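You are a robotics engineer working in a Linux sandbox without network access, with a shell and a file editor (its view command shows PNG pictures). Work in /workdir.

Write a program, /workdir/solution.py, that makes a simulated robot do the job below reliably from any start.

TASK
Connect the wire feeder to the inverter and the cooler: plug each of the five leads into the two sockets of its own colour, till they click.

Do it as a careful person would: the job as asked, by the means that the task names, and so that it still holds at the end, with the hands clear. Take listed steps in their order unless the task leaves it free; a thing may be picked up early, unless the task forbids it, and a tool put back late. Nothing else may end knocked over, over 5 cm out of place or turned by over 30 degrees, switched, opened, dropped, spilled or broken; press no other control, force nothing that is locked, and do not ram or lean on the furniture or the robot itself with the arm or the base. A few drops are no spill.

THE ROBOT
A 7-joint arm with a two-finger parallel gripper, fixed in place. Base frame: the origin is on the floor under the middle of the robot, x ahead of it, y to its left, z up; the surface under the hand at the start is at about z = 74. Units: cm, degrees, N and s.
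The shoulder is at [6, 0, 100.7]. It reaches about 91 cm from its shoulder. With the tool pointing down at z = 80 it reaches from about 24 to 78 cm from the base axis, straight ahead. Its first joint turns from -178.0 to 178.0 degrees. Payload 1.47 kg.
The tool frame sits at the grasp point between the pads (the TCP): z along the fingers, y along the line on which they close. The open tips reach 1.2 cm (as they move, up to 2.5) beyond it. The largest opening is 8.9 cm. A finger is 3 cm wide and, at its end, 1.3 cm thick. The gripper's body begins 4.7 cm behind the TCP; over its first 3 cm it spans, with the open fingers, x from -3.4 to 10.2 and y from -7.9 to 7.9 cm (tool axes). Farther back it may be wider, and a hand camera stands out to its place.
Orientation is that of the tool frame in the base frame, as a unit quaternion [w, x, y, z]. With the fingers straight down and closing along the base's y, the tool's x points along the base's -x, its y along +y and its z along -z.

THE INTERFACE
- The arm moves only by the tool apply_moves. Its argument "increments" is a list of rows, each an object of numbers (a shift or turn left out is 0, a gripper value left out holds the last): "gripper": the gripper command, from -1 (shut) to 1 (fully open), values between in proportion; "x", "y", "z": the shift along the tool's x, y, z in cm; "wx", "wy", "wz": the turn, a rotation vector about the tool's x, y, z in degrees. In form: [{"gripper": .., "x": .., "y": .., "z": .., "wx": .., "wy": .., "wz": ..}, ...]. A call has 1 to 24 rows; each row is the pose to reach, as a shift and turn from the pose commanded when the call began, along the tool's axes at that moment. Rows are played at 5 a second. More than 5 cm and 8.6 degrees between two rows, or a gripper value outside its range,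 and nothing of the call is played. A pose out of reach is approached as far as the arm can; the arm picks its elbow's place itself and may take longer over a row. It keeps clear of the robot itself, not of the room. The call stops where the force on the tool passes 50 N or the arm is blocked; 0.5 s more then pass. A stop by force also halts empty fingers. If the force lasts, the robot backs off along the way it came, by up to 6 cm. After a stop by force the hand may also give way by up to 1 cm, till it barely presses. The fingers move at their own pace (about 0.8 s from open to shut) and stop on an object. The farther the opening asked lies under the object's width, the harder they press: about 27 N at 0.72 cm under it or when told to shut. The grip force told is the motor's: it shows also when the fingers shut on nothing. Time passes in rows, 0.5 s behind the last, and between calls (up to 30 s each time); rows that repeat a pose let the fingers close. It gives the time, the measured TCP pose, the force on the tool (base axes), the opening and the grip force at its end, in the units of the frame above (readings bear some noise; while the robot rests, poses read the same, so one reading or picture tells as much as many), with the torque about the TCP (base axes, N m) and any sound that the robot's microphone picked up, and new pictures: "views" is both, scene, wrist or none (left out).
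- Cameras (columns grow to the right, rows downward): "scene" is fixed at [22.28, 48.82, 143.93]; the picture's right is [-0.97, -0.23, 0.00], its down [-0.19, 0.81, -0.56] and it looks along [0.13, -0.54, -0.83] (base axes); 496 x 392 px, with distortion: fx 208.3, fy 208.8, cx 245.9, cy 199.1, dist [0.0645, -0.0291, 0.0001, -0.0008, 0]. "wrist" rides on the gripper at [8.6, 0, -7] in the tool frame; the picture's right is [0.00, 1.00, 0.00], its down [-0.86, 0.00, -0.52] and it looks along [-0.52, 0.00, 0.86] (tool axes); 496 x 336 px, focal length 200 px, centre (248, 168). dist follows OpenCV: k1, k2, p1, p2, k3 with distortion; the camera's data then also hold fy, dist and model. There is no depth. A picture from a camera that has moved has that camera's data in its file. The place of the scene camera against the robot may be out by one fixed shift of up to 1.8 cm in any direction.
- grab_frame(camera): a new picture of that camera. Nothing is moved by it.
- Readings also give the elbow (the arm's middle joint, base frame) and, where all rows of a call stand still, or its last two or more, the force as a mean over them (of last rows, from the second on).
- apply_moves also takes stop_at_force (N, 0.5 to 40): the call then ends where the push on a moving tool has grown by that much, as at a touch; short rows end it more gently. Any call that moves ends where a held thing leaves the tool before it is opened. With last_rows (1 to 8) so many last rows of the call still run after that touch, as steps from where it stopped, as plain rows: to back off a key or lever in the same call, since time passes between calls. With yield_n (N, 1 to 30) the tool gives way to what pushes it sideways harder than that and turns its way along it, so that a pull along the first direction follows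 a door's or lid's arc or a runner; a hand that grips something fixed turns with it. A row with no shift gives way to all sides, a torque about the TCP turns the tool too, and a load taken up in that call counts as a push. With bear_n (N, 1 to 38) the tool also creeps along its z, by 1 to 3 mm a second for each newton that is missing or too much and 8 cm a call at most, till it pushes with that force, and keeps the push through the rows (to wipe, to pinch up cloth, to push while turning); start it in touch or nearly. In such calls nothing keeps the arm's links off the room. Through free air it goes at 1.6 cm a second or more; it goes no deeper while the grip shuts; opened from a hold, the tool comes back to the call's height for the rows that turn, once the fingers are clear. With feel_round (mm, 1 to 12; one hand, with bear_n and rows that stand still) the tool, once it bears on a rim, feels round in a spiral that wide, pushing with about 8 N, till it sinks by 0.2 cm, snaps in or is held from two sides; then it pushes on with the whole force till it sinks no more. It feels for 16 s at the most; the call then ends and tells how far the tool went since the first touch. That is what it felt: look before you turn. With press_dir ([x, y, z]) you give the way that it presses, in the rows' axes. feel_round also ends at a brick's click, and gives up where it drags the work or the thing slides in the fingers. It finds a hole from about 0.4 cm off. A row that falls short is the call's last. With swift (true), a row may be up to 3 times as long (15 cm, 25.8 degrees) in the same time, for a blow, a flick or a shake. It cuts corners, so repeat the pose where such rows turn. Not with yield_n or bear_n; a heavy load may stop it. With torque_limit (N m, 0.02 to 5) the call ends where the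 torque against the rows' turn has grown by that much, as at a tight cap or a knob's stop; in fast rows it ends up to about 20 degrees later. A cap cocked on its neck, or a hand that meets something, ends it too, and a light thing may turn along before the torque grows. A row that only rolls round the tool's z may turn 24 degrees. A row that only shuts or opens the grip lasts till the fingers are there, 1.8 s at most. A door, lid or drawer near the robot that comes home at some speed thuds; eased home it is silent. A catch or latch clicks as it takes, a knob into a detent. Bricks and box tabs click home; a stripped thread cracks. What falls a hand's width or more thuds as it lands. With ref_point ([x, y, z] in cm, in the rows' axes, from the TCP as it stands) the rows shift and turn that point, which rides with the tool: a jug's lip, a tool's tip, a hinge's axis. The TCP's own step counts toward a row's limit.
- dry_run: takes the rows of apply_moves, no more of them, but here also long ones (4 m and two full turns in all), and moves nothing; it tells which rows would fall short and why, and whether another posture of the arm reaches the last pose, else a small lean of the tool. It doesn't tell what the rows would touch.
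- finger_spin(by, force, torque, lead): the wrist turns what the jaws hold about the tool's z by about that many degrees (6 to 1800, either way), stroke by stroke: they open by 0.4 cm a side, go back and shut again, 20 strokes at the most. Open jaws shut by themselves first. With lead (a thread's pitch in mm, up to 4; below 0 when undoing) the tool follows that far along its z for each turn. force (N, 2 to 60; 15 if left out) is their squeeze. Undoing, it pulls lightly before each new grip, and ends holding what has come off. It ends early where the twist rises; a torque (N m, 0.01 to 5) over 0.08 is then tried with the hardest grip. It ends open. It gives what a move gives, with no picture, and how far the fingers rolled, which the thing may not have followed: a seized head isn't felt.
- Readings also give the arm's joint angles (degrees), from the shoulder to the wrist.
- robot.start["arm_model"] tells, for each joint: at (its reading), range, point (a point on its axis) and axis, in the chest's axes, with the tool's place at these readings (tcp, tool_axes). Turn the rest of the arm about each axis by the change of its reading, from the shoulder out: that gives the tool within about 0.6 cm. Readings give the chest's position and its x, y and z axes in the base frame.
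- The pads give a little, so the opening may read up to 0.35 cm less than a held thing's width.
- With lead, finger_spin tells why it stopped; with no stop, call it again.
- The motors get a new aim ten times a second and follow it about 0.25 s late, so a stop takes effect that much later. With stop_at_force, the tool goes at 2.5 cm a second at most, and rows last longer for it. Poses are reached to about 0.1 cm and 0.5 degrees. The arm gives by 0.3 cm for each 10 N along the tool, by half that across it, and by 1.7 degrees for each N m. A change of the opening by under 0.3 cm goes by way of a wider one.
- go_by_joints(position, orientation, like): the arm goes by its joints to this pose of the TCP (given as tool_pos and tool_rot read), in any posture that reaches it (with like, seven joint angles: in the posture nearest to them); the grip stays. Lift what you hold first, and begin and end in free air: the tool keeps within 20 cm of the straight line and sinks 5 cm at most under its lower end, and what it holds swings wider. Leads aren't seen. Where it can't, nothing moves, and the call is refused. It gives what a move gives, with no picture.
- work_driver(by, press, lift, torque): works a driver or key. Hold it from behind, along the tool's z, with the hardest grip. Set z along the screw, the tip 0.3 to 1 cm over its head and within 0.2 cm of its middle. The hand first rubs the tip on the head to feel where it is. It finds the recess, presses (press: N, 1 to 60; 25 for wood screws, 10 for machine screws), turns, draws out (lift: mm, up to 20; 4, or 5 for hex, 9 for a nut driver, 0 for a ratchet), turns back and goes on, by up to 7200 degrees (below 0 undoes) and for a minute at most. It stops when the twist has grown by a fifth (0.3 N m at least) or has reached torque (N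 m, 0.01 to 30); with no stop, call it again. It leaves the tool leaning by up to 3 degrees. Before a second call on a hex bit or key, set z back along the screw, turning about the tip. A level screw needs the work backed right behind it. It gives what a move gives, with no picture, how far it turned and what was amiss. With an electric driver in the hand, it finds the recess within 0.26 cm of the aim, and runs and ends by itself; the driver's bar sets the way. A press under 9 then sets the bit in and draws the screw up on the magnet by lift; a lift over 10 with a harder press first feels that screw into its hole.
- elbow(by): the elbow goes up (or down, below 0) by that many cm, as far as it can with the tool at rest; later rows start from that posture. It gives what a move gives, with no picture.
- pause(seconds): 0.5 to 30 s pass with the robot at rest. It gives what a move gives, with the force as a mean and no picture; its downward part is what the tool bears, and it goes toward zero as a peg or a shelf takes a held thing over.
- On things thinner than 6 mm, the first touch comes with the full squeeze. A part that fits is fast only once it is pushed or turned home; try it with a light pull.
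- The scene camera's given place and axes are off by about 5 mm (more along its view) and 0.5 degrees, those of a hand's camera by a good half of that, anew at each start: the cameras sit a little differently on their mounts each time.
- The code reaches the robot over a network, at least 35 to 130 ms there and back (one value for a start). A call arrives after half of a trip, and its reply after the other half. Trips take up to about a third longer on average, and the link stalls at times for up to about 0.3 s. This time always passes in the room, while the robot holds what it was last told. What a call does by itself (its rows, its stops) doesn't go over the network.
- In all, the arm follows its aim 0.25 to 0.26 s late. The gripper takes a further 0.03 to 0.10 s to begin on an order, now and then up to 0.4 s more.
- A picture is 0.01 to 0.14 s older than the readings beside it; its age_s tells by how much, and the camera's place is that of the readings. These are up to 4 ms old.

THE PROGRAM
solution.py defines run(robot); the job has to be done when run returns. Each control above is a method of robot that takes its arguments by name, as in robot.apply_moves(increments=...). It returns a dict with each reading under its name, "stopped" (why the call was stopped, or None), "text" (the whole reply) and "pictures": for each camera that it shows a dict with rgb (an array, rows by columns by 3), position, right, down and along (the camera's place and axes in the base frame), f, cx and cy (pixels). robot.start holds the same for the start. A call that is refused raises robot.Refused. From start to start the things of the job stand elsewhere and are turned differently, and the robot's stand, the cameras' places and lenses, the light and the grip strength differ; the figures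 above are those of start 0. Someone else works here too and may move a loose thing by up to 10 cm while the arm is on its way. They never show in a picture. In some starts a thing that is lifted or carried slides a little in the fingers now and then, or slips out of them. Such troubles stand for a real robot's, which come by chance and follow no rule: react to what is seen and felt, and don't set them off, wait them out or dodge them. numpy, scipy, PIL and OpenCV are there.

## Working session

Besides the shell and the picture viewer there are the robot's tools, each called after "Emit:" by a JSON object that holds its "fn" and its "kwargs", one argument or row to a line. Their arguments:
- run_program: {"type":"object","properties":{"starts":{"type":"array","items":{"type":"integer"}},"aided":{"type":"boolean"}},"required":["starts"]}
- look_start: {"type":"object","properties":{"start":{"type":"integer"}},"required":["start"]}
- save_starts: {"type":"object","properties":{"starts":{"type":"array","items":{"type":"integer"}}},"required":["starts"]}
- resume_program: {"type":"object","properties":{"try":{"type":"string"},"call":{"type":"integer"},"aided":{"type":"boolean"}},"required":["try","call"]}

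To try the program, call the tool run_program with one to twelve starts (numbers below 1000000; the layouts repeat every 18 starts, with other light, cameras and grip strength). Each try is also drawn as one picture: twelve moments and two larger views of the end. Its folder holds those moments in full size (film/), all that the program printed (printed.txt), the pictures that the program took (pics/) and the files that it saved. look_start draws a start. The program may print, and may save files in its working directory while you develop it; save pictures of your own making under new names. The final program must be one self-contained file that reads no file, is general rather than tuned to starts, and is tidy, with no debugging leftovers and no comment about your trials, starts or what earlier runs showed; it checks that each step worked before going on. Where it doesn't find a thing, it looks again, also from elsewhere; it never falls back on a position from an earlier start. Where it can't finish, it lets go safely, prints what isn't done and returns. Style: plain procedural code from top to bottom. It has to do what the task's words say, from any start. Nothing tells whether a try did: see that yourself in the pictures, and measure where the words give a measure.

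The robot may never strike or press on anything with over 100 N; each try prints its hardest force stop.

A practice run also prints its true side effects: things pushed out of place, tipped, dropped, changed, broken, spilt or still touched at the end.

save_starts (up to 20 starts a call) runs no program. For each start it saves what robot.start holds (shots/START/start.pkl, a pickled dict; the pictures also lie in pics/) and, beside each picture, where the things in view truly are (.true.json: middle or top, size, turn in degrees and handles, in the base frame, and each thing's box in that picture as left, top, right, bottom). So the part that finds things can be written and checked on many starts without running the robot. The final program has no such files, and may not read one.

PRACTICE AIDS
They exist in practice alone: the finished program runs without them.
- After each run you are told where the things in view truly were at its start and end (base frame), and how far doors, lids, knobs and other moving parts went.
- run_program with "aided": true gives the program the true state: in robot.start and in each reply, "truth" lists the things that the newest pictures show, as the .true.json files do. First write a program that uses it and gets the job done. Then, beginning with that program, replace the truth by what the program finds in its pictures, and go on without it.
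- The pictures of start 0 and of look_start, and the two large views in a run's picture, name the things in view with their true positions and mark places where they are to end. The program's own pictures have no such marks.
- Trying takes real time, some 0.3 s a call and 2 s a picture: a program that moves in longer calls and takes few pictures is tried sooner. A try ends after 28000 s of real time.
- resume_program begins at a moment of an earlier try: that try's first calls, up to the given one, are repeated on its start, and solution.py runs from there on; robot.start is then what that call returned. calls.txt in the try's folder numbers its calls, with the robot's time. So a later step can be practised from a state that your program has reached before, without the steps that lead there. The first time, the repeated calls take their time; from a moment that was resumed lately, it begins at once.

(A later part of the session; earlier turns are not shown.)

```bash
cd /workdir && cat src/h_main.py && cat src/a_head.py
```

```text
# ---------------------------------------------------------------- the job

MOST_ROUNDS = 55


def survey(job, count):
    """What lies on the bench; if plugs are missing, looked at again from elsewhere."""
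    scene = read_scene(job, take_views(job, SURVEY), COLOURS)
    if sum(map(len, scene.plugs.values())) + len(job.plugged) < len(SOCKETS):
        poses = np.add(SECOND_LOOK, (2.0 * (count % 3 - 1), 0, count % 2, 0))
        scene = read_scene(job, scene.views + take_views(job, poses), COLOURS)
    return scene


def next_step(job, scene):
    """Free a tangled lead, or else deal with one plug; False if no loose plug is in sight."""
    colour = tangled_lead(job, scene)
    if colour:
        untangle(job, scene, colour)
        return True
    task = choose_task(job, scene)
    if task:
        job.setbacks[task.plug.colour] += 1
        work_on(job, scene.views, task)
        job.setbacks[task.plug.colour] = max(job.setbacks[task.plug.colour] - 1, 0)
    return bool(task)


def connect_leads(job):
    """Look, take one step, and look again, until all the plugs are seen to be in."""
    idle = 0
    for count in range(MOST_ROUNDS):
        try:
            if "pop" in job.heard or idle or len(job.plugged) == len(SOCKETS):
                check_sockets(job)
                if len(job.plugged) == len(SOCKETS) and "pop" not in job.heard:
                    return
            scene = survey(job, count)
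            idle = 0 if next_step(job, scene) else idle + 1
            begun = [socket for socket in sorted(job.plugged) if free_sockets(job, SOCKETS[socket][0])]
            if idle >= 2 and begun:
                draw_into_view(job, scene.views, begun[idle % len(begun)])
        except Trouble as trouble:
            print(f"Going on after a setback: {trouble}.")


def run(robot):
    job = SimpleNamespace(robot=robot, arm=robot.start["arm_model"], chest=np.array(robot.start["chest position"]),
                          mount=np.zeros(6), heard=set(), plugged=set(), table_end=None, failed_grasps=[],
                          setbacks=Counter(), put_off=Counter(), snags=Counter(), hoists=Counter(),
                          tried_spots={colour: [] for colour in COLOURS})
    job.shoulder = job.chest + job.arm["point"][0]
    set_bench(job, ROUGH_TABLE_Z * UP, 0.0)
    take_reading(job, robot.start)
    try:
        find_sockets(job)
        connect_leads(job)
    except (Trouble, robot.Refused) as trouble:
        print(f"Stopping: {trouble}.")
    if job.reply["grip_width"] < FULL_OPENING - 1.0:
        let_go(job, 3.5)
    move(job, *home_pose(job, azimuth(job, job.place), job.wind))
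    missing = [SOCKETS[k][0] for k in range(len(SOCKETS)) if k not in job.plugged]
    print("Not plugged in: " + ", ".join(missing) + "." if missing else "All ten plugs clicked in.")
"""Connect the wire feeder to the inverter and the cooler with the five coloured leads.

Units are cm, degrees and N. Points are in the base frame unless said otherwise.
"""
from collections import Counter
from itertools import combinations, permutations, product
from types import SimpleNamespace

import cv2
import numpy as np
from scipy.optimize import least_squares
from scipy.spatial import cKDTree
from scipy.spatial.transform import Rotation

UP = np.array([0.0, 0.0, 1.0])

# The sockets from left to right, with their rough places along the machines' fronts.
SOCKETS = [("black", -31.0), ("yellow", -25.5), ("green", -20.0),
           ("black", -11.0), ("yellow", -5.5), ("green", 0.0), ("blue", 5.5), ("red", 11.0),
           ("blue", 21.2), ("red", 26.7)]
MACHINES = [(0, 1, 2), (3, 4, 5, 6, 7), (8, 9)]
SOCKET_HEIGHT = 5.0
DISC_RADIUS = 1.97
ROUGH_TABLE_Z = 74.0

# The leads, in the order in which they get least in each other's way.
COLOURS = ["black", "yellow", "green", "blue", "red"]
HUE = {"yellow": 44, "green": 138, "blue": 221, "red": 2}
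EDGE_SATURATION = {"yellow": 0.44, "green": 0.27, "blue": 0.35, "red": 0.37}
PLUG_RADIUS = {"black": 1.1, "yellow": 0.9, "green": 0.84, "blue": 0.84, "red": 0.84}
CABLE_RADIUS = {"black": 0.42, "yellow": 0.27, "green": 0.35, "blue": 0.35, "red": 0.35}
HALF_BODY = 1.88
PIN_LENGTH = 1.2
FERRULE_LENGTH = 1.15
LEAD_LENGTH = 41.0

# The hand.
FULL_OPENING = 8.9
TILT = 21.0


class Trouble(Exception):
    """A step didn't work; the text says why."""


# ---------------------------------------------------------------- geometry

def unit(v):
    return v / np.linalg.norm(v, axis=-1, keepdims=True)


def heading(yaw, pitch=0.0):
    a, b = np.radians(yaw), np.radians(pitch)
    return np.stack([np.cos(a) * np.cos(b), np.sin(a) * np.cos(b), np.sin(b) + 0 * a], axis=-1)


def yaw_of(v):
    return np.degrees(np.arctan2(v[..., 1], v[..., 0]))


def pitch_of(v):
    return np.degrees(np.arcsin(unit(v)[..., 2]))


def wrap(angle):
    return (angle + 180.0) % 360.0 - 180.0


def turn(rotation_vector):
    return cv2.Rodrigues(np.radians(np.asarray(rotation_vector, float)))[0]


def swung(vectors, yaws):
    """Vectors turned about the vertical by each of these angles."""
    return np.array([vectors @ turn(yaw * UP).T for yaw in yaws])


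def turn_between(axes_from, axes_to):
    """The rotation vector from one frame to another, in the first one's axes."""
    return np.degrees(Rotation.from_matrix(axes_from.T @ axes_to).as_rotvec())


def tool_axes(yaw, tilt):
    """Fingers down and leaning by tilt towards yaw, with the camera behind them."""
    x, z = -heading(yaw, tilt), heading(yaw, tilt - 90.0)
    return np.column_stack([x, np.cross(z, x), z])


def bench_point(job, side, out, height):
    """The point so far right of the feeder's middle, out from the fronts and over the table."""
    side, out, height = (np.asarray(v, float)[..., None] for v in (side, out, height))
    return job.origin + side * job.right - out * job.inward + height * UP


def bench_coords(job, points):
    d = points - job.origin
    return d @ job.right, -d @ job.inward, d[..., 2]


def set_bench(job, origin, yaw):
    job.origin, job.yaw = np.asarray(origin, float), float(yaw)
    job.inward, job.right = heading(yaw), heading(yaw - 90.0)
```

```bash
cd /workdir && sed -n 288,342p src/f_plan.py && cat src/g_work.py
```

```text
def inside_loop(job, colour, points):
    left, right = (SOCKETS[k][1] for k in sockets_of(colour))
    side, out, _ = bench_coords(job, points)
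    return np.abs(2 * side - left - right) < (right - left) * (1 - np.clip((out - 3) / 16, 0, 1) ** 2) ** 0.7


def closed_loops(job):
    return [colour for colour in COLOURS if not free_sockets(job, colour)]


def hindrance(job, loops, socket, centres, directions):
    """The cost of plugs for this socket lying inside or under these loops; more, the deeper in they lie."""
    cost = np.zeros(len(centres))
    for colour in loops:
        left, right = sockets_of(colour)
        gap = distance_to_path((centres - 1.2 * directions)[:, :2], loop_path(job, colour)[:, :2])
        cost = np.maximum.reduce([cost, 12.0 * np.clip((4.8 - gap) / 2.0, 0, 1),
                                  inside_loop(job, colour, centres) * (1.5 if left < socket < right else 14.0)])
    return cost * (1.0 + np.clip((21.0 - bench_coords(job, centres)[1]) / 25.0, 0, 1))


def trap(job, task):
    """The farthest place at which a lead over this plug's would be caught on the way to the socket, or None."""
    way = np.array([task.plug.centre, job.sockets[task.socket] - 5.0 * job.inward, job.sockets[task.socket]])
    return max((cover for cover in task.plug.covers
                if cover.back < HALF_BODY or (distance_to_path(cover.matter[:, :2], way[:, :2]) < 0.6).sum() >= 4),
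               key=lambda cover: cover.back, default=None)


def partner_sockets(job, plug):
    """The socket that the lead's other plug is in, as a list of one or none."""
    return job.plugged.intersection(sockets_of(plug.colour))


def in_bounds(job, plug, centres):
    """Whether a plug may be laid at these places: in view, and not pulling at its partner's socket."""
    side, out, _ = bench_coords(job, centres)
    fine = (side > -37.0) & (side < job.table_end - 3.0) & (out > 6.5) & (out < 25.0)
    for socket in partner_sockets(job, plug):
        fine &= np.linalg.norm(centres - job.sockets[socket], axis=1) < 31.0
    return fine


def awkwardness(job, task, centre, yaw):
    """The cost of taking a plug to its socket from this place and heading."""
    near = around(task.plug.obstacles, centre, 9.0)
    place, axes = grip_pose(job, centre - heading(yaw), yaw, TILT)
    wrist = min(np.interp(twist_left(job, centre, yaw, wind), (-180, -32, -25, 0, 120, 240), (22, 9, 5, 0, 0, 8))
                + min(socket_roll(job, task.socket, wind)[1], 25.0) for wind in (1, -1))
    return (wrist + cramp(job, place, axes) + clash(near, place, axes, 5.0) / 2
            + clash(near, *grip_pose(job, centre + heading(yaw), yaw, 0.0), 0.0) / 2)


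# ---------------------------------------------------------------- handling the plugs

CARRY_HEIGHT = 8.0


def over_bench(job, place, out, height):
    """A place, moved away from the fronts and up to be at least so far out and so high."""
    side, now_out, now_height = bench_coords(job, place)
    return bench_point(job, side, max(out, now_out), max(height, now_height))


def relax(job):
    """Give way until the tool hardly presses."""
    for _ in range(4):
        play(job, [{}] * 2)
        if not pressing(job):
            return
        play(job, rows_along(job, [(job.place + 0.03 * job.force, job.axes)]))


def withdraw(job, place):
    """Raise the empty hand; if a loop has caught on it, give that slack and try again."""
    for _ in range(4):
        if feel_along(job, place, job.axes, 5.0) or not pressing(job):
            return
        slack = 3.0 * unit(job.force * (1, 1, 0) + 1e-6)
        feel_along(job, over_bench(job, job.place + slack - 5.0 * UP, 7.0, 6.0), job.axes, 5.0)
        place = np.r_[job.place[:2], place[2]]


def let_go(job, opening):
    """Open the fingers so far, then wider as they come off the lead, and take the hand away."""
    relax(job)
    set_fingers(job, opening)
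    clear = backed_off(job, job.place, job.axes)
    if feel_along(job, job.place - 3.0 * job.axes[:, 2], job.axes, 5.0) and hand_is_clear(job, job.place, job.axes, opening + 3.0):
        set_fingers(job, opening + 3.0)
    withdraw(job, clear)
    set_fingers(job, FULL_OPENING)
    withdraw(job, over_bench(job, job.place, 12.0, 17.0))


def approach(job, grasp, later_poses):
    """Bring the hand over a grasp, in a posture that reaches it and these poses; False if none does."""
    hover = backed_off(job, grasp.place, grasp.axes)
    above = over_bench(job, hover, 12.0, 13.0)
    poses = [(hover, grasp.axes), (grasp.place, grasp.axes)] + later_poses
    for second_try in (False, True):
        rewind(job, azimuth(job, above), grasp.wind)
        if second_try:
            go_by_joints(job, over_bench(job, hover, 20.0, 26.0), grasp.axes, grasp.wind)
        move(job, above, grasp.axes)
        if within_reach(job, poses):
            break
    else:
        return False
    move(job, hover, grasp.axes)
    play(job, [{}], views="wrist")
    view, plug = make_view(job, job.reply), grasp.plug
    label_view(job, view)
    if plug_scores([view], plug.colour, plug.centre[None], plug.direction[None])[0] < -0.15:
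        move(job, above, grasp.axes)
        raise Trouble("it is no longer where it was")
    return True


def take(job, grasp):
    """Go down and grip; gives how the plug is held and whether firmly enough to plug it in."""
    set_fingers(job, grasp.opening)
    feel_along(job, grasp.place, grasp.axes, 6.0)
    short = (grasp.place - job.place) @ grasp.axes[:, 2]
    if short < 0.9:
        if short > 0.3:
            move(job, job.place - 0.15 * job.axes[:, 2], job.axes)
        set_fingers(job, 0.0)
        play(job, [{}] * 2)
    width = job.reply["grip_width"]
    if short >= 0.9 or not 0.4 * grasp.width < width < grasp.width + 0.5:
        let_go(job, grasp.opening)
        job.failed_grasps.append(grasp.place)
        raise Trouble(f"no grip: the fingers stopped {short:.1f} cm short and {width:.1f} cm apart")
    return holding(grasp, job.place, job.axes), grasp.on_body and short < 0.45 and abs(width - grasp.width) < 0.3


def check_hold(job, grasp):
    if job.reply["grip_width"] < max(0.4 * grasp.width, grasp.width - 0.55) or lost_hold(job):
        let_go(job, grasp.opening)
        raise Trouble("it slipped out of the fingers")


def carry(job, grasp, poses, force):
    """Take the held lead through these poses; False if it snags."""
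    for place, axes in poses:
        arrived = feel_along(job, place, axes, force)
        check_hold(job, grasp)
        if not arrived:
            return False
    return True


def lifted(job, place, axes, held, height=CARRY_HEIGHT):
    """This pose of the tool, raised to carry the held plug at this height."""
    return over_bench(job, place, 7.0, height - (axes @ held.centre)[2]), axes


def way_to_spot(job, move_, place, axes):
    """The poses from this one up, over what lies in between, and down to the end of a move."""
    grasp = move_.grasp
    if not move_.lift:
        return [(place + 1.2 * UP, axes), (move_.place + 1.2 * UP, move_.axes), (move_.place, move_.axes)]
    if not grasp.on_body:
        top = LEAD_LENGTH + 6.0 - grasp.back
        arc = ((HANG, top), (HANG, top - 2.5), (0.6 * HANG, top - 6.0), (0.25 * HANG, 14.0), (0.0, 5.0), (0.0, 0.0))
        return [(place + top * UP, axes)] + [(move_.place + ahead * move_.ahead + up * UP, move_.axes) for ahead, up in arc]
    points = grasp.plug.obstacles
    passed = points[distance_to_path(points[:, :2], np.array([place, move_.place])[:, :2]) < 4.5]
    height = np.clip(passed[:, 2].max(initial=0.0) - job.origin[2] + 2.0, 3.0, CARRY_HEIGHT)
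    held = holding(grasp, grasp.place, grasp.axes)
    return [lifted(job, place, axes, held, height), lifted(job, move_.place, move_.axes, held, height),
            (move_.place, move_.axes)]


def lay_down(job, move_):
    """Take the held plug to the end of a move and let it go; if it snags, lay it down there."""
    poses = way_to_spot(job, move_, job.place, job.axes)
    place, axes = poses.pop()
    if not carry(job, move_.grasp, poses, force=5.5):
        job.failed_grasps.append(move_.grasp.place)
        place, axes = np.r_[job.place[:2], place[2]], job.axes
    carry(job, move_.grasp, [(place, axes)], force=4.0)
    let_go(job, move_.grasp.width + 2.2)


def push_home(job, grasp, held, socket):
    """Push the pin into the socket, feeling round for the hole; True once it has clicked."""
    for pitch, spiral in ((-1.0, 6.0), (-7.0, 9.0), (6.0, 9.0)):
        if not carry(job, grasp, [socket_pose(job, held, socket, -0.6, grasp.roll, pitch)], force=8.0):
            if not pressing(job):
                break
            relax(job)
        job.heard.discard("snap")
        play(job, [{}] * 5, bear_n=22.0, feel_round=spiral, press_dir=(job.inward @ job.axes).tolist())
        if "snap" in job.heard:
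            return True
        check_hold(job, grasp)
        relax(job)
        move(job, job.place - 1.8 * job.inward, job.axes, step=1.0)
    return False


def plug_in(job, task, grasp):
    """Take a plug to its socket and click it in; False if the arm doesn't reach all the way."""
    socket, held = task.socket, holding(grasp, grasp.place, grasp.axes)
    before_socket = lifted(job, *socket_pose(job, held, socket, -3.5, grasp.roll), held)
    way = [lifted(job, grasp.place, grasp.axes, held), before_socket]
    if np.linalg.norm(grasp.plug.centre - job.sockets[socket]) < 4.5:
        way = []
    if not approach(job, grasp, way + [socket_pose(job, held, socket, 2.0, grasp.roll)]):
        return False
    held, firm = take(job, grasp)
    # A lead that has snagged before is drawn a little harder each time, to make it slide free.
    pull = min(6.5 + 3.0 * job.snags[task.plug.colour], 16.0) if way else 16.0
    if not firm:
        job.failed_grasps.append(grasp.place)
        why = "the grip is poor"
    elif not carry(job, grasp, way + [socket_pose(job, held, socket, -1.5, grasp.roll)], pull):
        job.snags[task.plug.colour] += 1
        why = "the lead is held back on the way"
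    elif not push_home(job, grasp, held, socket):
        why = "it doesn't click"
    else:
        job.plugged.add(socket)
        let_go(job, grasp.width + 1.2)
        return True
    back = SimpleNamespace(grasp=grasp, place=grasp.place, axes=grasp.axes, lift=True)
    lay_down(job, (best_move(job, task, grasp, True) + [back])[0])
    raise Trouble(why)


def move_plug(job, moves):
    """Move a plug to where it is out of the way and easy to take up, by the best move that is within reach."""
    for move_ in moves[:3]:
        grasp = move_.grasp
        if approach(job, grasp, way_to_spot(job, move_, grasp.place, grasp.axes)):
            job.tried_spots[grasp.plug.colour].append(move_.spot)
            take(job, grasp)
            return lay_down(job, move_)
        job.failed_grasps.append(grasp.place)
    raise Trouble("the hand can't get at it")


def start_afresh(job, colour):
    """Forget what has gone wrong with a lead so far."""
    job.setbacks[colour] = job.put_off[colour] = job.snags[colour] = 0
    job.tried_spots[colour] = []


def work_on(job, views, task):
    """Look closely at a plug, then plug it in or, if it lies badly and that can be helped, move it."""
    colour = task.plug.colour
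    scene = read_scene(job, views + close_views(job, task.plug.centre), [colour])
    again = [plug for plug in scene.plugs[colour] if np.linalg.norm(plug.centre - task.plug.centre) < 2.0]
    if again:
        task.plug = again[0]
    elif job.setbacks[colour] < 3:
        raise Trouble("it isn't there at a closer look")
    moves = possible_moves(job, task)
    if again and not task.loops:
        limit = np.clip(moves[0].cost - 6.0 if moves else np.inf, 7.0, 16.0) + 3.0 * job.put_off[colour]
        for grasp in plugging_grasps(job, task.plug, task.socket):
            if grasp.cost + 12.0 * bool(trap(job, task)) < limit and plug_in(job, task, grasp):
                return start_afresh(job, colour)
        job.put_off[colour] += 1
    move_plug(job, moves)


def untangle(job, scene, colour):
    """Look closely at a lead's middle, then hoist it out from among the others."""
    job.hoists[colour] += 1
    middle = max((plug.cable for plug in scene.plugs[colour]), key=len)[-1]
    scene = read_scene(job, scene.views + close_views(job, middle), [colour])
    move_plug(job, possible_hoists(job, scene, colour))
    start_afresh(job, colour)


def plug_at_socket(job, views, socket, slipped=0.0):
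    """The plug that is in a socket, or has slipped so far out of it."""
    plug = SimpleNamespace(colour=SOCKETS[socket][0], direction=job.inward, covers=[],
                           centre=job.sockets[socket] - (HALF_BODY + slipped) * job.inward)
    plug.cable = trace_cable(job, views, plug.colour, plug.centre, plug.direction)
    plug.obstacles = obstacles(read_scene(job, views, []), plug)
    return plug


def draw_into_view(job, views, socket):
    """Follow the lead from this socket and swing it aside, to draw its other plug from wherever it hides."""
    plug = plug_at_socket(job, views, socket)
    grasps = [grasp for k in range(10, len(plug.cable) - 1) for grasp in cable_grasps(job, plug, k)]
    for grasp in sorted(grasps, key=lambda grasp: grasp.cost - 0.5 * grasp.back)[:3]:
        side = SOCKETS[socket][1] - np.copysign(0.6 * grasp.back, heading(grasp.backward) @ job.right)
        place = bench_point(job, np.clip(side, -33.0, job.table_end - 5.0), 12.0, 6.0)
        poses = [(grasp.place + 6.0 * UP, grasp.axes), (place + 4.0 * UP, grasp.axes), (place, grasp.axes)]
        if hand_is_clear(job, place, grasp.axes, grasp.opening) and approach(job, grasp, poses):
            take(job, grasp)
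            carry(job, grasp, poses, force=5.5)
            return let_go(job, grasp.width + 2.2)
    raise Trouble(f"the loose {plug.colour} plug isn't in sight")


def plug_in_anew(job, views, socket, extent):
    """Draw back a plug that hangs in its socket and stands out so far, and click it in."""
    plug = plug_at_socket(job, views, socket, np.clip(extent - 1.4 - 2.0 * PLUG_RADIUS[SOCKETS[socket][0]], 0.0, 2.0))
    task = SimpleNamespace(plug=plug, socket=socket, loops=[])
    return any(plug_in(job, task, grasp) for grasp in plugging_grasps(job, plug, socket))


def check_sockets(job):
    """Look at every socket. Strike off those whose plugs are out, and redo any that is half in."""
    popped = "pop" in job.heard
    job.heard.discard("pop")
    views = take_views(job, SOCKET_CHECK)
    extents = [standing_out(job, views, socket) for socket in range(len(SOCKETS))]
    for socket in sorted(job.plugged):
        colour = SOCKETS[socket][0]
        if not extents[socket] or (popped and extents[socket] > 2.1 + 2.0 * PLUG_RADIUS[colour]):
            print(f"A {colour} plug has come out of its socket.")
            job.plugged.remove(socket)
    for socket in np.flatnonzero(extents):
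        if socket not in job.plugged:
            plug_in_anew(job, views, int(socket), extents[socket])
```

```bash
cd /workdir && cat sm.sh lg.sh hk.py; cat build.sh; ls; ls tmp | head -50; ls tmp/sc | wc -l
```

```text
# sm.sh run : one line for each round
awk '/== work/{if(l)print l; l=$1" "$4" "$0; sub(/^.*== work /,"",l); gsub(/ +/," ",l); gsub(/\[ /,"[",l); sub(/ p-?[0-9]+ s.* -> socket/," >",l); sub(/ cost /," c",l); sub(/ loops \[\]/,"",l); sub(/ loops /," ",l); gsub(/[\047]/,"",l); l=int($1)" "l}
/  plug_in/{l=l" |P"$4}
/  shifting/{x=$0; gsub(/ +/," ",x); gsub(/\[ /,"[",x); if($3=="None")l=l" |M none"; else{sub(/^.* total /,"",x); sub(/ \| next.*/,"",x); l=l" |M"($10?"b":"c")$4"/"x}}
/  took/{if($5!="True")l=l" w"$3}
/  pushed/{l=l" "($3=="True"?"OK":"NOCLICK")}
/TROUBLE/{x=$0; sub(/^.*TROUBLE /,"",x); l=l" !"substr(x,1,46)}
/ pop| thud/{l=l" ("($0~/ pop/?"pop":"thud")")"}
/approach: out/{l=l" REACH"}
/come out/{l=l" "$4"-OUT"}
/END|Traceback|Error/{print l; l=""; print}' runs/$1/log.txt
# lg.sh run from to
awk -v a=$2 -v b=$3 '$1+0>=a && $1+0<=b' runs/$1/log.txt | grep -v "BAD\|seated?\|MISSING\|PRINT" | sed 's/stopped in row [0-9]*: //; s/the force on the tool changed by as much as was aske/FORCE/; s/ pics \[[0-9, ]*\]//; s/ call [0-9]*//; s/  */ /g' | cut -c1-150
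from off import *
for f in sorted(glob.glob('tmp/sc/*.pkl')):
    print(f[7:-4], ' '.join('%d:%s'%(t,c) for k,t,job,sc in pickle.load(open(f,'rb')) for c in sc.plugs if len(free_sockets(job,c))==2 and hooked(job,sc,c)))
#!/bin/sh
cd /workdir
if [ "$1" = final ]; then cat src/[a-z]_*.py > solution.py; else cat src/[a-z]_*.py src/dev.py > solution.py; fi
python -m pyflakes solution.py 2>/dev/null | head; python -m py_compile solution.py
__pycache__
an.py
base.py
bk.py
build.sh
cache.py
cov.py
ed.py
ends.py
ev.py
ex1.py
ex2.py
ex3.py
ex4.py
ex5.py
ex6.py
ex7.py
exh.py
gs.py
gv.py
hk.py
jt.py
kn.py
lg.sh
lv.py
mk7.py
mkexp.py
mont.py
off.py
ph.py
pics
pv.py
rc.py
runs
sc.py
shots
sm.sh
solution.py
sp.py
src
src_011b
src_014
src_016
src_017
src_018
src_021
start0
t1.py
t10.py
t11.py
t12.py
t13.py
t14.py
t15.py
t16.py
t17.py
t18.py
t19.py
t2.py
t3.py
t4.py
t5.py
t6.py
t7.py
t8.py
t9.py
three.sh
tl.py
tmp
tops.py
vl.py
vs.py
a.png
b.png
c.png
cache.log
cases.pkl
e1.py
e2.py
e3.py
hoist_exp.py
m.png
s_0.png
s_1.png
s_2.png
s_3.png
sc
scene0.png
scene1.png
sp.pkl
wrist0.png
wrist1.png
15
```

```bash
cd /workdir && for s in 97 45 39 52 50 53; do echo "#### $s"; sh sm.sh 021_start$s; done; cat src/dev.py
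```

```text
#### 97
47 green HOIST |Mc4.6/16.3 to [-10.3 14.2 1.2] y-49 w0.6
164 blue [25.9 6.7 0.8] y8 > 6 c0.0  |P0.0 OK
241 blue [20.2 10. 0.9] y-49 > 8 c0.2  |P0.0 OK
324 red [1.4 6. 1.3] y0 > 9 c4.9  |P0.1 OK
406 red [14.6 9.3 0.8] y50 > 7 c0.0  |P0.0 OK
474 yellow [-27.1 12.5 0.9] y-14 > 4 c3.9 [black, green]  |Mb1.3/4.2 to [-13.6 21.5 0.9] y0
581 green [-10.4 12.7 0.8] y-43 > 2 c12.0 [black]  |M none !the hand can't get at it
613 green [-10.4 12.7 0.8] y-43 > 2 c12.0 [black]  |M none !the hand can't get at it
641 green [-10.4 12.7 0.8] y-43 > 2 c12.0 [black]  |M none !the hand can't get at it
673 green [-10.4 12.7 0.9] y-43 > 2 c12.0 [black, yellow] TRAP |M none !the hand can't get at it
704 green [-10.4 12.7 0.8] y-43 > 2 c12.0 [black]  |M none !the hand can't get at it
739 green [-10.4 12.6 0.8] y-43 > 2 c12.0 [black]  |M none !the hand can't get at it
773 green [-14.1 17.2 0.9] y127 > 5 c8.9 [black, yellow]  |Mb6.0/10.1 to [-9.6 21.7 0.8] y102 !no grip: the fingers stopped 1.3 cm short and 
835 green [-10.4 12.7 0.8] y-43 > 2 c12.0 [black]  |M none !the hand can't get at it
864 green [-10.4 12.7 0.8] y-43 > 2 c12.0 [black]  |M none !the hand can't get at it
897 green [-10.4 12.7 0.8] y-43 > 2 c12.0 [black]  |M none !the hand can't get at it
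933 green [-10.4 12.7 0.8] y-43 > 2 c12.0 [black]  |M none !the hand can't get at it
966 green [-10.4 12.7 0.9] y-43 > 2 c12.0 [black]  |M none !the hand can't get at it
1002 green [-10.4 12.7 0.9] y-43 > 2 c12.0 [black]  |M none !the hand can't get at it
1040 green [-10.4 12.7 0.9] y-43 > 2 c12.0 [black]  |M none !the hand can't get at it
1075 green [-10.4 12.7 0.8] y-43 > 2 c12.0 [black]  |M none !the hand can't get at it
1110 green [-10.4 12.7 0.8] y-43 > 2 c12.0 [black]  |M none !the hand can't get at it
1146 green [-14. 17.1 0.9] y127 > 2 c12.0 [black]  |Mb11.9/17.2 to [-6.5 17.1 0.8] y102 w1.07 !it slipped out of the fingers
1207 green [-10.3 13.4 0.8] y-41 > 5 c12.0 [black]  |Mb4.0/4.8 to [-7.3 10.4 0.8] y-16
1292 black [-19. 6.1 1.1] y-33 > 0 c0.0  |P0.0 OK
1390 black [-16.1 9.8 1.1] y-49 > 3 c0.8  |P1.6 OK
1497 green [-4.3 12.8 1.1] y-41 > 2 c2.5 [yellow]  |Mb0.9/1.5 to [-1.3 12.9 0.8] y-16
1584 green [-6. 12.1 0.8] y13 > 5 c6.5 [yellow]  |Mb0.0/0.9 to [-0. 7.6 0.8] y0
1652 yellow [-29.3 17.6 0.9] y9 > 1 c0.1  |P0.1 OK
1735 yellow [-11.3 18.9 0.9] y-80 > 4 c4.4  |P1.2 OK
1822 green [-1.3 8.1 0.9] y-4 > 2 c19.8  |Mc4.1/6.8 to [4.7 17.1 0.9] y-3 w0.65
1890 green [2.4 17.2 0.8] y8 > 2 c12.0  |Mc7.6/9.7 to [-2.1 17.3 0.8] y8 w0.6
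1956 green [-1.8 17.2 0.8] y6 > 2 c0.9  |P0.9 OK
2033 green [-5.4 11.5 1.1] y-51 > 5 c6.5  |P5.7 OK
2124.0 END plugged [0, 1, 2, 3, 4, 5, 6, 7, 8, 9]
#### 45
37 black HOIST |Mc6.1/20.6 to [-1.9 11.1 1.3] y-38 w0.72
165 black [-11.2 7.8 1.1] y-3 > 0 c0.0 [yellow]  |Mb0.0/2.6 to [-2.2 12.3 1.1] y-8
267 red [-3. 6.6 0.9] y48 > 7 c12.4 [black, blue, green, yellow]  |Mb1.4/3.6 to [3. 14.1 0.8] y23
350 yellow [-21.2 13.5 0.9] y-14 > 1 c0.0  |P0.0 OK
432 yellow [-12. 13.5 1. ] y-60 > 4 c1.2  |P1.4 OK
518 black [-1.9 12.4 1.1] y-25 > 0 c7.4  |P0.0 OK
611 green [19.4 15.4 1.1] y-24 > 2 c12.3 [black, blue, red]  |Mb4.9/6.8 to [22.4 21.4 0.8] y0
690 blue [25.1 11.8 0.8] y10 > 6 c0.0  |P0.0 OK
768 blue [21.6 9.6 0.9] y-50 > 8 c0.0  |P0.0 OK
834 black [-9.2 18.4 1.2] y-81 > 3 c12.0 TRAP |Mc4.7/10.4 to [-13.8 12.4 1.2] y-60 w0.72
909 red HOIST |Mc4.9/13.6 to [7.7 20.8 1.1] y-68 w0.72
1058 black [-14.1 15.4 1.2] y-67 > 3 c12.0  |Mc4.1/8.9 to [-20.3 21.5 1.2] y-89 w0.71
1147 black [-15.1 19.2 1.2] y-80 > 3 c12.0 TRAP |Mc4.1/8.4 to [-16.8 23.7 1.1] y-96 w0.72
1222 black [-16.7 23.5 1.2] y-95 > 3 c1.2  |P0.8 OK
1308 green [17.3 21.4 1.1] y24 > 2 c12.0  |Mb6.1/7.8 to [21.9 17.2 0.8] y-0
1374 green [21.4 17.4 1. ] y1 > 2 c12.0  |Mc3.7/5.6 to [25.9 18.9 1. ] y1 w0.69
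1434 green [25.5 18.7 1. ] y4 > 2 c12.0  |Mc3.8/5.9 to [18. 21.7 1.1] y5 w0.71
1498 green [18.3 21.8 1. ] y5 > 2 c12.0  |Mb7.1/9.1 to [25.8 24.8 0.8] y0
1582 green [25.3 24.3 0.9] y2 > 2 c12.0  |Mb6.2/7.5 to [29.8 24.6 0.8] y0
1663 green [29.9 24.3 0.9] y-2 > 2 c10.7  |Mb3.7/5.1 to [29.8 20.1 0.8] y0
1736 green [30. 20.2 1. ] y-2 > 2 c12.0  |Mb2.9/4.2 to [29.9 15.7 0.8] y0
1797 green HOIST |Mc4.4/17.2 to [-2.3 10.8 1.3] y72 w0.6
1927 green [-2.3 16.7 0.9] y95 > 2 c8.3  |P6.7 OK
2005 green [-10.6 4.5 1. ] y-16 > 5 c12.0 TRAP |Mc11.1/19.2 to [-1.6 13.5 1. ] y-55 !no grip: the fingers stopped 0.1 cm short and 
2069 green [-10.2 4.4 1. ] y-20 > 5 c12.0 TRAP |Mc12.7/29.4 to [-2.7 14.8 1. ] y-61 w0.58
2141 green [-1.1 16.6 0.9] y-78 > 5 c2.1  |P1.9 OK
2223 red [7.1 20.2 0.8] y-63 > 9 c19.2  |Mc3.8/11.0 to [8.6 24.8 0.8] y-63 w0.92
2304 red [8.9 24.7 0.8] y-65 > 9 c10.4  |P3.2 OK
2387 red [10.5 12.7 0.9] y61 > 7 c0.4  |P0.1 OK
2459.3 END plugged [0, 1, 2, 3, 4, 5, 6, 7, 8, 9]
#### 39
41 green HOIST |Mc5.4/16.0 to [7.6 14.8 0.9] y92 w0.48 !it slipped out of the fingers
124 yellow [-22.5 14.7 0.9] y4 > 4 c0.0 [black]  |Mb0.0/2.1 to [-24. 22.2 0.9] y6
212 black [-15.9 11.7 1.1] y-15 > 0 c0.0  |P0.5 OK
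311 black [-13.8 12. 1.1] y-60 > 3 c0.7  |P1.0 OK
411 blue [27. 14.9 1. ] y-41 > 6 c0.1  |P0.0 OK
487 blue [25.4 14.1 0.9] y-61 > 8 c1.0  |P1.0 !it slipped out of the fingers
554 red [-1.9 13.9 0.8] y-7 > 7 c12.0 [blue, green, yellow]  |Mb0.0/0.3 to [-1.9 18.4 0.8] y0
613 green [6.9 22.9 0.9] y45 > 2 c5.9  |Mc3.6/8.9 to [20.4 22.9 0.8] y46 w1.0
679 green [15.8 26.5 0.8] y106 > 2 c0.9  |P0.9 OK
773 green [6.2 15.6 2.7] y-81 > 5 c1.9  |P2.8 OK
862 blue [18.4 7.3 0.9] y-39 > 8 c0.0  |P0.0 OK
943 red [1.7 16.8 0.8] y11 > 9 c8.1  |P0.0 OK
1014 red [9.5 14.3 0.8] y68 > 7 c3.8  |P3.5 OK
1087 yellow [-26.8 19. 0.9] y11 > 4 c19.0  |Mc3.3/4.8 to [-20.8 25. 0.9] y10 w0.51
1162 yellow [-20.5 24.9 0.9] y4 > 4 c7.5  |P1.0 OK
1251 yellow [-24.8 21.3 0.9] y92 > 1 c4.2  |P2.0 OK
1341.5 END plugged [0, 1, 2, 3, 4, 5, 6, 7, 8, 9]
#### 52
46 black [-13.9 18.4 1.2] y14 > 0 c12.0 [yellow]  |Mb3.7/6.6 to [-6.4 17. 1.1] y0
165 black [-13.3 20.6 1.2] y56 > 3 c11.6 [yellow]  |Mb0.0/4.7 to [-1.4 7.1 1.1] y31
246 black HOIST |Mc5.1/12.8 to [-17.8 11.9 -1.8] y24 w0.83
382 black [-21.7 13.7 1.1] y61 > 3 c0.7 [green, yellow]  |Mb0.0/5.1 to [-5.3 21.1 1.1] y35
475 yellow [-29.4 8.4 1. ] y2 > 4 c1.2  |P1.2 OK
586 yellow [-20.2 10.2 0.9] y47 > 1 c2.4  |P2.3 OK
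671 red [1.7 12.7 0.8] y-15 > 7 c24.0 [black, blue, green]  |Mc3.3/4.3 to [0.2 17.2 0.8] y-14 w0.96
740 green [14.1 5.4 0.8] y-34 > 2 c6.5  |P0.0 OK
831 blue [25.9 11.5 0.8] y27 > 6 c0.1  |P0.0 OK
908 blue [20.5 10.7 0.8] y-52 > 8 c0.4  |P0.4 OK
982 green [2.6 14.6 1.2] y-71 > 5 c1.4  |P1.5 OK
1068 black [-14. 25.4 1.1] y52 > 0 c16.5  |Mb0.0/2.3 to [-23.2 19.4 1.1] y15
1141 black [-23.2 19.5 1.1] y16 > 0 c7.1  |P0.2 OK
1229 black [-13. 18.1 1.7] y98 > 3 c12.0 TRAP |Mc4.7/9.0 to [-12.2 23.9 1.1] y-97 w0.74
1304 black [-13.2 22.1 1.2] y-93 > 3 c0.5  |P0.3 OK
1386 red [-0.8 16.4 0.8] y19 > 9 c19.4  |Mc3.4/4.5 to [2.2 20.9 0.8] y18 w0.67
1440 red [2.3 20.6 0.8] y15 > 9 c6.8  |P0.0 OK
1511 red [9.9 15.6 0.8] y71 > 7 c5.2  |P5.3 OK
1581.2 END plugged [0, 1, 2, 3, 4, 5, 6, 7, 8, 9]
#### 50
48 black [-13.8 14.8 1.2] y39 > 3 c0.9 [yellow]  |Mb4.5/6.3 to [-9.3 20.9 1.1] y14
146 black [-15.5 21. 1.1] y13 > 0 c3.0 [yellow]  |Mb1.6/3.0 to [-20. 21. 1.1] y0
243 green [7.2 16. 0.8] y-25 > 2 c0.5 [black, blue, red, yellow]  |Mb0.0/0.6 to [5.7 19. 0.8] y-0
324 yellow [-22. 6.6 0.9] y20 > 4 c0.1  |P0.0 OK
401 green [12.2 18.8 0.8] y-4 > 5 c11.7 [black, blue, red, yellow]  |Mb0.0/0.1 to [10.7 21.9 0.8] y0
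467 blue [21.5 12.9 0.8] y12 > 6 c0.0  |P0.0 OK
549 blue [21.5 11.3 0.9] y-43 > 8 c0.0  |P0.0 OK
634 red [2.2 14.4 0.8] y-12 > 9 c8.3  |P0.0 OK
712 red [7.7 15.7 1.2] y67 > 7 c12.0 TRAP |Mc4.7/9.0 to [6.2 21.7 1.1] y84 w0.62
778 red [6.8 20.9 1.1] y87 > 7 c3.0  |P1.8 OK
854 black [-12.6 17.7 1.1] y-20 > 0 c12.0 [yellow]  |Mb2.6/4.4 to [-24.6 17.8 1.1] y0
942 yellow [-25.7 6.3 0.9] y50 > 1 c0.9  |P0.9 OK
1018 black [-8.9 20.3 1.1] y-34 > 3 c1.2  |P1.2 OK
1108 black [-25.6 13.6 1.3] y61 > 0 c5.6  |P6.0 OK
1190 green [12.9 19.2 0.8] y-34 > 2 c12.0 TRAP |Mc3.5/5.9 to [6.8 23.7 0.8] y-33 w0.95
1251 green [6.7 23.5 0.8] y-30 > 2 c0.5  |P0.5 OK
1374 green [-2.9 16. 0.8] y-73 > 5 c3.7  |P3.1 OK
1461.5 END plugged [0, 1, 2, 3, 4, 5, 6, 7, 8, 9]
#### 53
37 blue [21.4 19. 0.8] y20 > 6 c0.0 [black, green, red, yellow]  |Mb0.0/0.0 to [21.4 22.1 0.8] y0
100 green [12.7 7.4 0.8] y-15 > 5 c12.0 [black, red, yellow]  |Mb0.0/0.9 to [8.2 13.4 0.8] y0
166 red [-1. 10.8 0.8] y-13 > 9 c0.5  |P0.0 OK
242 red [4.5 14. 1.1] y69 > 7 c0.2  |P0.0 OK
325 yellow [-27.1 16.8 0.9] y-30 > 4 c1.6 [black]  |Mb1.2/2.7 to [-27.1 22.8 0.9] y-4
410 black [-17.7 15.5 1.2] y3 > 0 c12.0  |Mb2.1/2.2 to [-16.2 12.5 1.1] y0
500 black [-16.5 12.6 1.1] y0 > 0 c1.2  |P0.0 OK
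590 black [-20.7 4.8 1.1] y-23 > 3 c0.3  |P0.3 OK
683 yellow [-27.1 22.6 0.9] y-7 > 4 c8.0  |P1.0 OK
772 yellow [-25.3 17.5 1. ] y80 > 1 c12.0 TRAP |Mc4.6/11.4 to [-19.4 23.5 0.9] y101 w0.52
831 yellow [-19.8 21.4 0.9] y89 > 1 c3.0  |P2.9 OK
900 green [8.8 12.4 0.8] y-29 > 2 c13.9  |Mc3.4/4.7 to [4.3 10.9 0.9] y-28 w0.95
973 green [4.3 11. 0.8] y-26 > 2 c1.8  |P0.0 OK
1059 green [-3.9 13.3 0.9] y-63 > 5 c2.1  |P1.6 OK
1139 blue [27.3 20.2 0.8] y6 > 8 c18.9  |P0.0 OK
1202 blue [14.5 3.3 1. ] y5 > 6 c12.0 TRAP |Mc4.2/14.7 to [5.5 12.3 0.9] y47 w0.62
1274 blue [7.7 7.5 0.9] y39 > 6 c3.1  |P2.9 OK
1341.8 END plugged [0, 1, 2, 3, 4, 5, 6, 7, 8, 9]


# ---- development wrapper
import pickle, time, traceback, zlib
np.set_printoptions(precision=1, suppress=True, linewidth=200)
DUMP, LOGF, VIEWS, JOB = [], open('log.txt', 'w'), [], []
def log(*a):
    print('%6.1f' % (JOB[0].reply['clock'] if JOB else 0), *a, file=LOGF, flush=True)
def bc(p): return np.array(bench_coords(JOB[0], np.asarray(p, float)))
def pl(p): return '%s %s y%.0f p%.0f s%.2f f%.2f n%d' % (p.colour, bc(p.centre), wrap(yaw_of(p.direction) - JOB[0].yaw), pitch_of(p.direction), p.score, p.fit, len(p.cable))
def gr(g): return 'None' if g is None else 'cost %.1f wind %d open %.1f body %d roll %s at %s' % (g.cost, g.wind, g.opening, g.on_body, getattr(g, 'roll', None), bc(g.place)) + ' back %.1f' % g.back
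def wrap_fn(name, after=None, before=None):
    old = globals()[name]
    def new(*a, **k):
        if before: before(*a, **k)
        try:
            r = old(*a, **k)
        except Trouble as t:
            if name in ('work_on', 'check_sockets', 'untangle', 'draw_into_view'): log('!! TROUBLE', t)
            raise
        if after: after(r, *a, **k)
        return r
    globals()[name] = new
def _view(v, job, reply):
    if not JOB: JOB.append(job)
    v.truth = reply.get('truth'); v.n = len(VIEWS)
    VIEWS.append({**{k: x for k, x in vars(v).items() if k in ('focal','centre','given_place','given_axes','tool_place','tool_axes','opening','truth')}, 'png': cv2.imencode('.png', v.rgb)[1], 'clock': reply['clock']})
wrap_fn('make_view', _view)
def _scene(s, job, views, colours):
    DUMP.append(dict(clock=job.reply['clock'], colours=list(colours), views=[v.n for v in views], call=CALLS[0],
        job=pickle.loads(pickle.dumps({k: v for k, v in vars(job).items() if k not in ('robot', 'reply')}))))
    log('scene', len(DUMP) - 1, 'call', CALLS[0], 'pics', [v.n for v in views], 'plugged', sorted(job.plugged))
    T = {(t['name'], tuple(t['centre'])): t for v in views for t in (v.truth or []) if 'plug' in t['name']}
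    for c, ps in s.plugs.items():
        if len(ps) < len(free_sockets(job, c)): log('    MISSING', c)
        for p in ps:
            ts = [t for t in T.values() if t['name'] == c + ' plug']; e = ''
            if ts:
                t = min(ts, key=lambda t: np.linalg.norm(t['centre'] - p.centre)); d = p.centre - t['centre']
                err = np.r_[d @ p.direction, d @ np.cross(UP, p.direction), d[2], (yaw_of(p.direction) - t['yaw']) % 180 - 90, abs(pitch_of(p.direction)) - abs(t['tilt'] - 90)]
                e = 'err %s' % err
                if np.abs(err[:3]).max() > .45 or np.abs(err[3:]).max() > 6: e += ' BAD'
            if len(colours) == 1 or 'BAD' in e: log('   ', pl(p), e)
wrap_fn('read_scene', _scene)
wrap_fn('work_on', before=lambda job, views, task: log('== work', pl(task.plug), '-> socket', task.socket, 'cost %.1f' % task.cost, 'loops', task.loops, 'TRAP' * bool(trap(job, task))))
wrap_fn('untangle', before=lambda job, scene, c: log('== work', c, 'HOIST'))
wrap_fn('draw_into_view', before=lambda job, views, s: log('== work', SOCKETS[s][0], 'DRAW', s))
wrap_fn('plug_in', before=lambda job, task, g: log('  plug_in', gr(g)))
def mv(m):
    h = holding(m.grasp, m.grasp.place, m.grasp.axes)
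    return gr(m.grasp) + ' total %.1f to %s y%.0f' % (m.cost, bc(m.place + m.axes @ h.centre), wrap(yaw_of(m.axes @ h.direction) - JOB[0].yaw))
wrap_fn('move_plug', before=lambda job, ms: log('  shifting', mv(ms[0]) if ms else None, '| next', ['%.0f%s' % (m.cost, 'cb'[m.grasp.on_body]) for m in ms[1:6]]))
wrap_fn('lay_down', before=lambda job, m: log('  lay at', bc(m.place)))
wrap_fn('standing_out', lambda p, job, views, s: log('  socket', s, s in job.plugged, '%.1f' % p))
wrap_fn('plug_in_anew', before=lambda job, views, s, e: log('  PRESS', s))
wrap_fn('approach', lambda r, *a: r or log('  approach: out of reach'))
wrap_fn('take', lambda r, job, g: log('  took', job.reply['grip_width'], 'firm', r[1], 'lean %.0f' % r[0].lean, 'short %.2f' % ((g.place - job.place) @ g.axes[:, 2])))
wrap_fn('push_home', lambda r, job, g, held, socket: log('  pushed', r, 'tip err', np.round(np.array([job.right, job.inward, UP]) @ (job.place + job.axes @ held.tip - job.sockets[socket]), 2).tolist()))
_print = print
def print(*a, **k): _print(*a, **k) if 'file' in k else log('PRINT', *a)
CALLS, TRACK = [0], []
def _reading(r, job, reply):
    CALLS[0] += 1
    TRACK.append((reply['clock'], reply['tool_pos'], reply['joint angles'], reply['wrist_force'], reply['grip_width']))
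    if JOB and not (reply.get('heard') == 'snap' and 'sank' in str(reply.get('stopped'))) and (reply.get('stopped') or reply.get('heard') or 'out of reach' in reply.get('text', '')):
        log('     .', str(reply.get('stopped'))[:70], reply.get('heard') or '', 'REACH' * ('out of reach' in reply['text']), bc(job.place), 'F', reply['wrist_force'], 'w', reply['grip_width'], *([np.round(reply['joint angles']).astype(int).tolist()] if 'out of reach' in reply['text'] else []))
wrap_fn('take_reading', _reading)
_run = run
def run(robot):
    try:
        _run(robot)
    except Exception:
        log(traceback.format_exc()); raise
    finally:
        log('END plugged', sorted(JOB[0].plugged))
        for k in range(0, len(VIEWS), 100): pickle.dump([v.pop('png') for v in VIEWS[k:k + 100]], open('png%d.pkl' % (k // 100), 'wb'))
        pickle.dump(dict(track=TRACK, scenes=DUMP, views=VIEWS, job={k: v for k, v in vars(JOB[0]).items() if k not in ('robot', 'reply')}), open('dump.pkl', 'wb'))
```

```bash
cd /workdir && cat off.py cache.py pv.py ph.py; ls -la runs/021_start97 tmp/sc
```

```text
import pickle,glob,time,sys
for f in sorted(glob.glob('/workdir/src/[a-z]_*.py')): exec(compile(open(f).read(),f,'exec'))
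np.set_printoptions(precision=2, suppress=True, linewidth=200)
def load(e):
    job=SimpleNamespace(**e['job']); views=[]
    for v in e['views']:
        v=SimpleNamespace(**v); mount_camera(v,job.mount); colour_maps(v); views.append(v)
    return job,views
PAL={'black':(255,0,255),'yellow':(0,255,255),'green':(0,255,0),'blue':(255,80,0),'red':(0,0,255)}
def paint(v):
    o=sum(v.maps[c][...,None]*np.array(PAL[c]) for c in PAL)
    return np.clip(o,0,255).astype(np.uint8)
def grid(ims,cols):
    while len(ims)%cols: ims.append(ims[0]*0)
    return np.vstack([np.hstack(ims[r:r+cols]) for r in range(0,len(ims),cols)])
LP=np.array([(40,40,40),(255,0,255),(0,255,255),(0,255,0),(255,80,0),(0,0,255),(110,60,110),(150,150,150)],np.uint8)
_D={}
def dump(run):
    if run not in _D: _D.clear(); _D[run]=pickle.load(open(glob.glob(f'/workdir/runs/{run}/dump.pkl')[0],'rb'))
    if 'png' not in _D[run]['views'][0]:
        for k in range(0,len(_D[run]['views']),100):
            for v,p in zip(_D[run]['views'][k:],pickle.load(open(f'/workdir/runs/{run}/png{k//100}.pkl','rb'))): v['png']=p
    return _D[run]
def get_view(run,n,job):
    v=SimpleNamespace(**dump(run)['views'][n]); v.rgb=cv2.imdecode(v.png,1); mount_camera(v,job.mount); colour_maps(v); return v
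def get_scene(run,k):
    e=dump(run)['scenes'][k]; job=SimpleNamespace(**e['job'])
    views=[get_view(run,n,job) for n in e['views']]
    if not hasattr(job,'tried_spots'): job.tried_spots={c:[] for c in COLOURS}
    for k in ('setbacks','put_off','snags','hoists'):
        if not isinstance(getattr(job,k,None),Counter): setattr(job,k,Counter())
    if job.table_end>45: measure_table(job,views)
    for v in views: label_view(job,v)
    T=list({(t['name'],tuple(t['centre'])):t for v in views for t in (v.truth or []) if 'plug' in t['name']}.values())
    return job,views,e['colours'],T
def bright(v): return np.ascontiguousarray(np.clip(v.image**0.8*200,0,255).astype(np.uint8)[...,::-1])
def top(job,sc,K=12):
    im=np.full((34*K,84*K,3),30,np.uint8)
    def px(p):
        s,o,h=bench_coords(job,np.asarray(p)); return np.stack([(s+46)*K,o*K],-1).astype(np.int32)
    h=sc.matter[:,2]-job.origin[2]
    for i in np.argsort(h):
        p=px(sc.matter[i]); cv2.rectangle(im,tuple(p-2),tuple(p+2),tuple(int(x*(0.35+0.65*min(h[i]/5,1))) for x in LP[sc.labels[i]]),-1)
    for ps in sc.plugs.values():
        for p in ps:
            cv2.arrowedLine(im,tuple(px(p.centre-1.9*p.direction)),tuple(px(p.centre+3*p.direction)),(255,255,255),2); cv2.polylines(im,[px(p.cable)],False,(255,255,255),1)
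    return im
def mark(job,v,sc):
    im=bright(v)
    for ps in sc.plugs.values():
        for p in ps:
            q=project(v,np.array([p.centre-1.9*p.direction,p.centre+3*p.direction]))[0].astype(int)
            cv2.arrowedLine(im,tuple(q[0]),tuple(q[1]),(255,255,255),1,tipLength=.2)
    return im
# cache.py run... -> pickles of every survey scene (no views) in tmp/sc
from off import *
from multiprocessing import Pool
import os
def one(run):
    out=[]
    for k,e in enumerate(dump(run)['scenes']):
        if len(e['colours'])<5: continue
        job,views,cols,T=get_scene(run,k); sc=read_scene(job,views,COLOURS); sc.views=None
        out.append((k,e['clock'],job,sc))
    pickle.dump(out,open(f'tmp/sc/{run}.pkl','wb'))
Pool(2).map(one,sys.argv[1:],1)
# pv.py run:scene ... -> the planner's choice on top views
from off import *
def one(a):
    run,t=a; k=[i for i,e in enumerate(dump(run)['scenes']) if len(e['colours'])==5 and e['clock']<=t+1][-1]; job,views,cols,T=get_scene(run,k); K=6; a=run+' t%d'%t
    sc=read_scene(job,views,COLOURS); im=top(job,sc,K); t0=time.time()
    px=lambda p:np.stack([(bench_coords(job,p)[0]+46)*K,bench_coords(job,p)[1]*K],-1).astype(np.int32)
    for c in COLOURS: cv2.polylines(im,[px(loop_path(job,c))],False,tuple(int(x*.45) for x in LP[label_of(c)]),1)
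    task=choose_task(job,sc); txt='none'
    if task:
        g=plugging_grasps(job,task.plug,task.socket); txt='%s->%d %s g%.0f'%(task.plug.colour[:4],task.socket,''.join(c[0] if c!='black' else 'k' for c in task.loops),g[0].cost if g else 99)
        cv2.circle(im,tuple(px(task.plug.centre)),14,(0,160,255),2)
        if 1:
            ms=possible_moves(job,task)
            if ms:
                m=ms[0]; h=holding(m.grasp,m.grasp.place,m.grasp.axes); c=m.place+m.axes@h.centre; d=m.axes@h.direction
                cv2.arrowedLine(im,tuple(px(c-1.9*d)),tuple(px(c+3*d)),(0,160,255),2); cv2.line(im,tuple(px(m.grasp.place)),tuple(px(m.place)),(255,255,0),1)
                txt+=' T'*bool(trap(job,task))+' move %.0f/%.0f %s'%(m.grasp.cost,m.cost,'body' if m.grasp.on_body else 'cable')
    cv2.putText(im,a[4:]+' r%.0f '%bench_coords(job,job.shoulder)[0]+txt+' %.0fs'%(time.time()-t0),(5,198),0,.42,(255,255,255),1); return im
from multiprocessing import Pool
A=[]
for a in sys.argv[1:]:
    if 'start' in a: run=a
    else: A.append((run,int(a)))
cv2.imwrite('tmp/a.png',grid(Pool(2).map(one,A,1),3))
# ph.py run t ... -> hoist plans on cached scenes
from off import *
def one(a):
    run,t=a; k,t,job,sc=[e for e in pickle.load(open(f'tmp/sc/{run}.pkl','rb')) if e[1]<=t+1][-1]; K=6
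    im=top(job,sc,K); im=np.vstack([im,im[:12]*0+30]); t0=time.time()
    px=lambda p:np.stack([(bench_coords(job,p)[0]+46)*K,bench_coords(job,p)[1]*K],-1).astype(np.int32)
    txt=''
    for c in sc.plugs:
        if len(free_sockets(job,c))==2 and hooked(job,sc,c):
            ms=possible_hoists(job,sc,c); txt+=' '+c
            if ms:
                m=ms[0]; g=m.grasp; R=m.axes@g.axes.T; txt+=' %.0f/%.0f b%.0f w%d'%(g.cost,m.cost,g.back,g.wind)
                cv2.circle(im,tuple(px(g.place)),6,(255,255,0),2); cv2.circle(im,tuple(px(m.place)),6,(0,160,255),2)
                for p in sc.plugs[c]: cv2.polylines(im,[px(m.place+(np.vstack([p.centre+3*p.direction,p.cable])-g.place)@R.T)],False,(0,160,255),2)
    cv2.putText(im,run[4:]+' t%d'%t+txt+' %.0fs'%(time.time()-t0),(5,210),0,.42,(255,255,255),1); return im
from multiprocessing import Pool
A=[]
for a in sys.argv[1:]:
    if 'start' in a: run=a
    else: A.append((run,int(a)))
cv2.imwrite('tmp/a.png',grid(Pool(2).map(one,A,1),3))
runs/021_start97:
total 64092
drwxr-xr-x   4 agent agent     4096 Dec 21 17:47 .
drwxr-xr-x 111 agent agent     4096 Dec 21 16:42 ..
-rw-r--r--   1 agent agent    29036 Jan  1  1970 calls.txt
-rw-r--r--   1 agent agent  1161835 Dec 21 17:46 dump.pkl
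drwxr-xr-x   2 agent agent     4096 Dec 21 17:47 film
-rw-r--r--   1 agent agent  1144382 Jan  1  1970 film.png
-rw-r--r--   1 agent agent    27360 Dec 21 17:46 log.txt
drwxr-xr-x   2 agent agent    20480 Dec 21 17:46 pics
-rw-r--r--   1 agent agent 23131914 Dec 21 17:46 png0.pkl
-rw-r--r--   1 agent agent 23304974 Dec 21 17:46 png1.pkl
-rw-r--r--   1 agent agent 16686179 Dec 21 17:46 png2.pkl
-rw-r--r--   1 agent agent        0 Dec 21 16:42 printed.txt
-rw-r--r--   1 agent agent    90030 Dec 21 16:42 solution.py

tmp/sc:
total 432596
drwxr-xr-x 2 agent agent     4096 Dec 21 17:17 .
drwxr-xr-x 3 agent agent     4096 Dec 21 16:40 ..
-rw-r--r-- 1 agent agent 30708203 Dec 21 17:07 016_start3.pkl
-rw-r--r-- 1 agent agent 28080052 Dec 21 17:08 016_start4.pkl
-rw-r--r-- 1 agent agent 30677566 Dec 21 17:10 016_start5.pkl
-rw-r--r-- 1 agent agent 31088208 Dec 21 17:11 017_start12.pkl
-rw-r--r-- 1 agent agent 29635341 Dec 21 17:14 017_start13.pkl
-rw-r--r-- 1 agent agent 27492777 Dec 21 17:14 017_start15.pkl
-rw-r--r-- 1 agent agent 24475853 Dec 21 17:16 017_start18.pkl
-rw-r--r-- 1 agent agent 33665165 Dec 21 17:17 017_start29.pkl
-rw-r--r-- 1 agent agent 38118537 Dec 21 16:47 018_start21.pkl
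-rw-r--r-- 1 agent agent 33386634 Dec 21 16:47 018_start27.pkl
-rw-r--r-- 1 agent agent 27524153 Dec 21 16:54 018_start32.pkl
-rw-r--r-- 1 agent agent 23779253 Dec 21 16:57 018_start34.pkl
-rw-r--r-- 1 agent agent 32084194 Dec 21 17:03 018_start43.pkl
-rw-r--r-- 1 agent agent 24026398 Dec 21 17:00 018_start61.pkl
-rw-r--r-- 1 agent agent 28192092 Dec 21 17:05 018_start79.pkl
```

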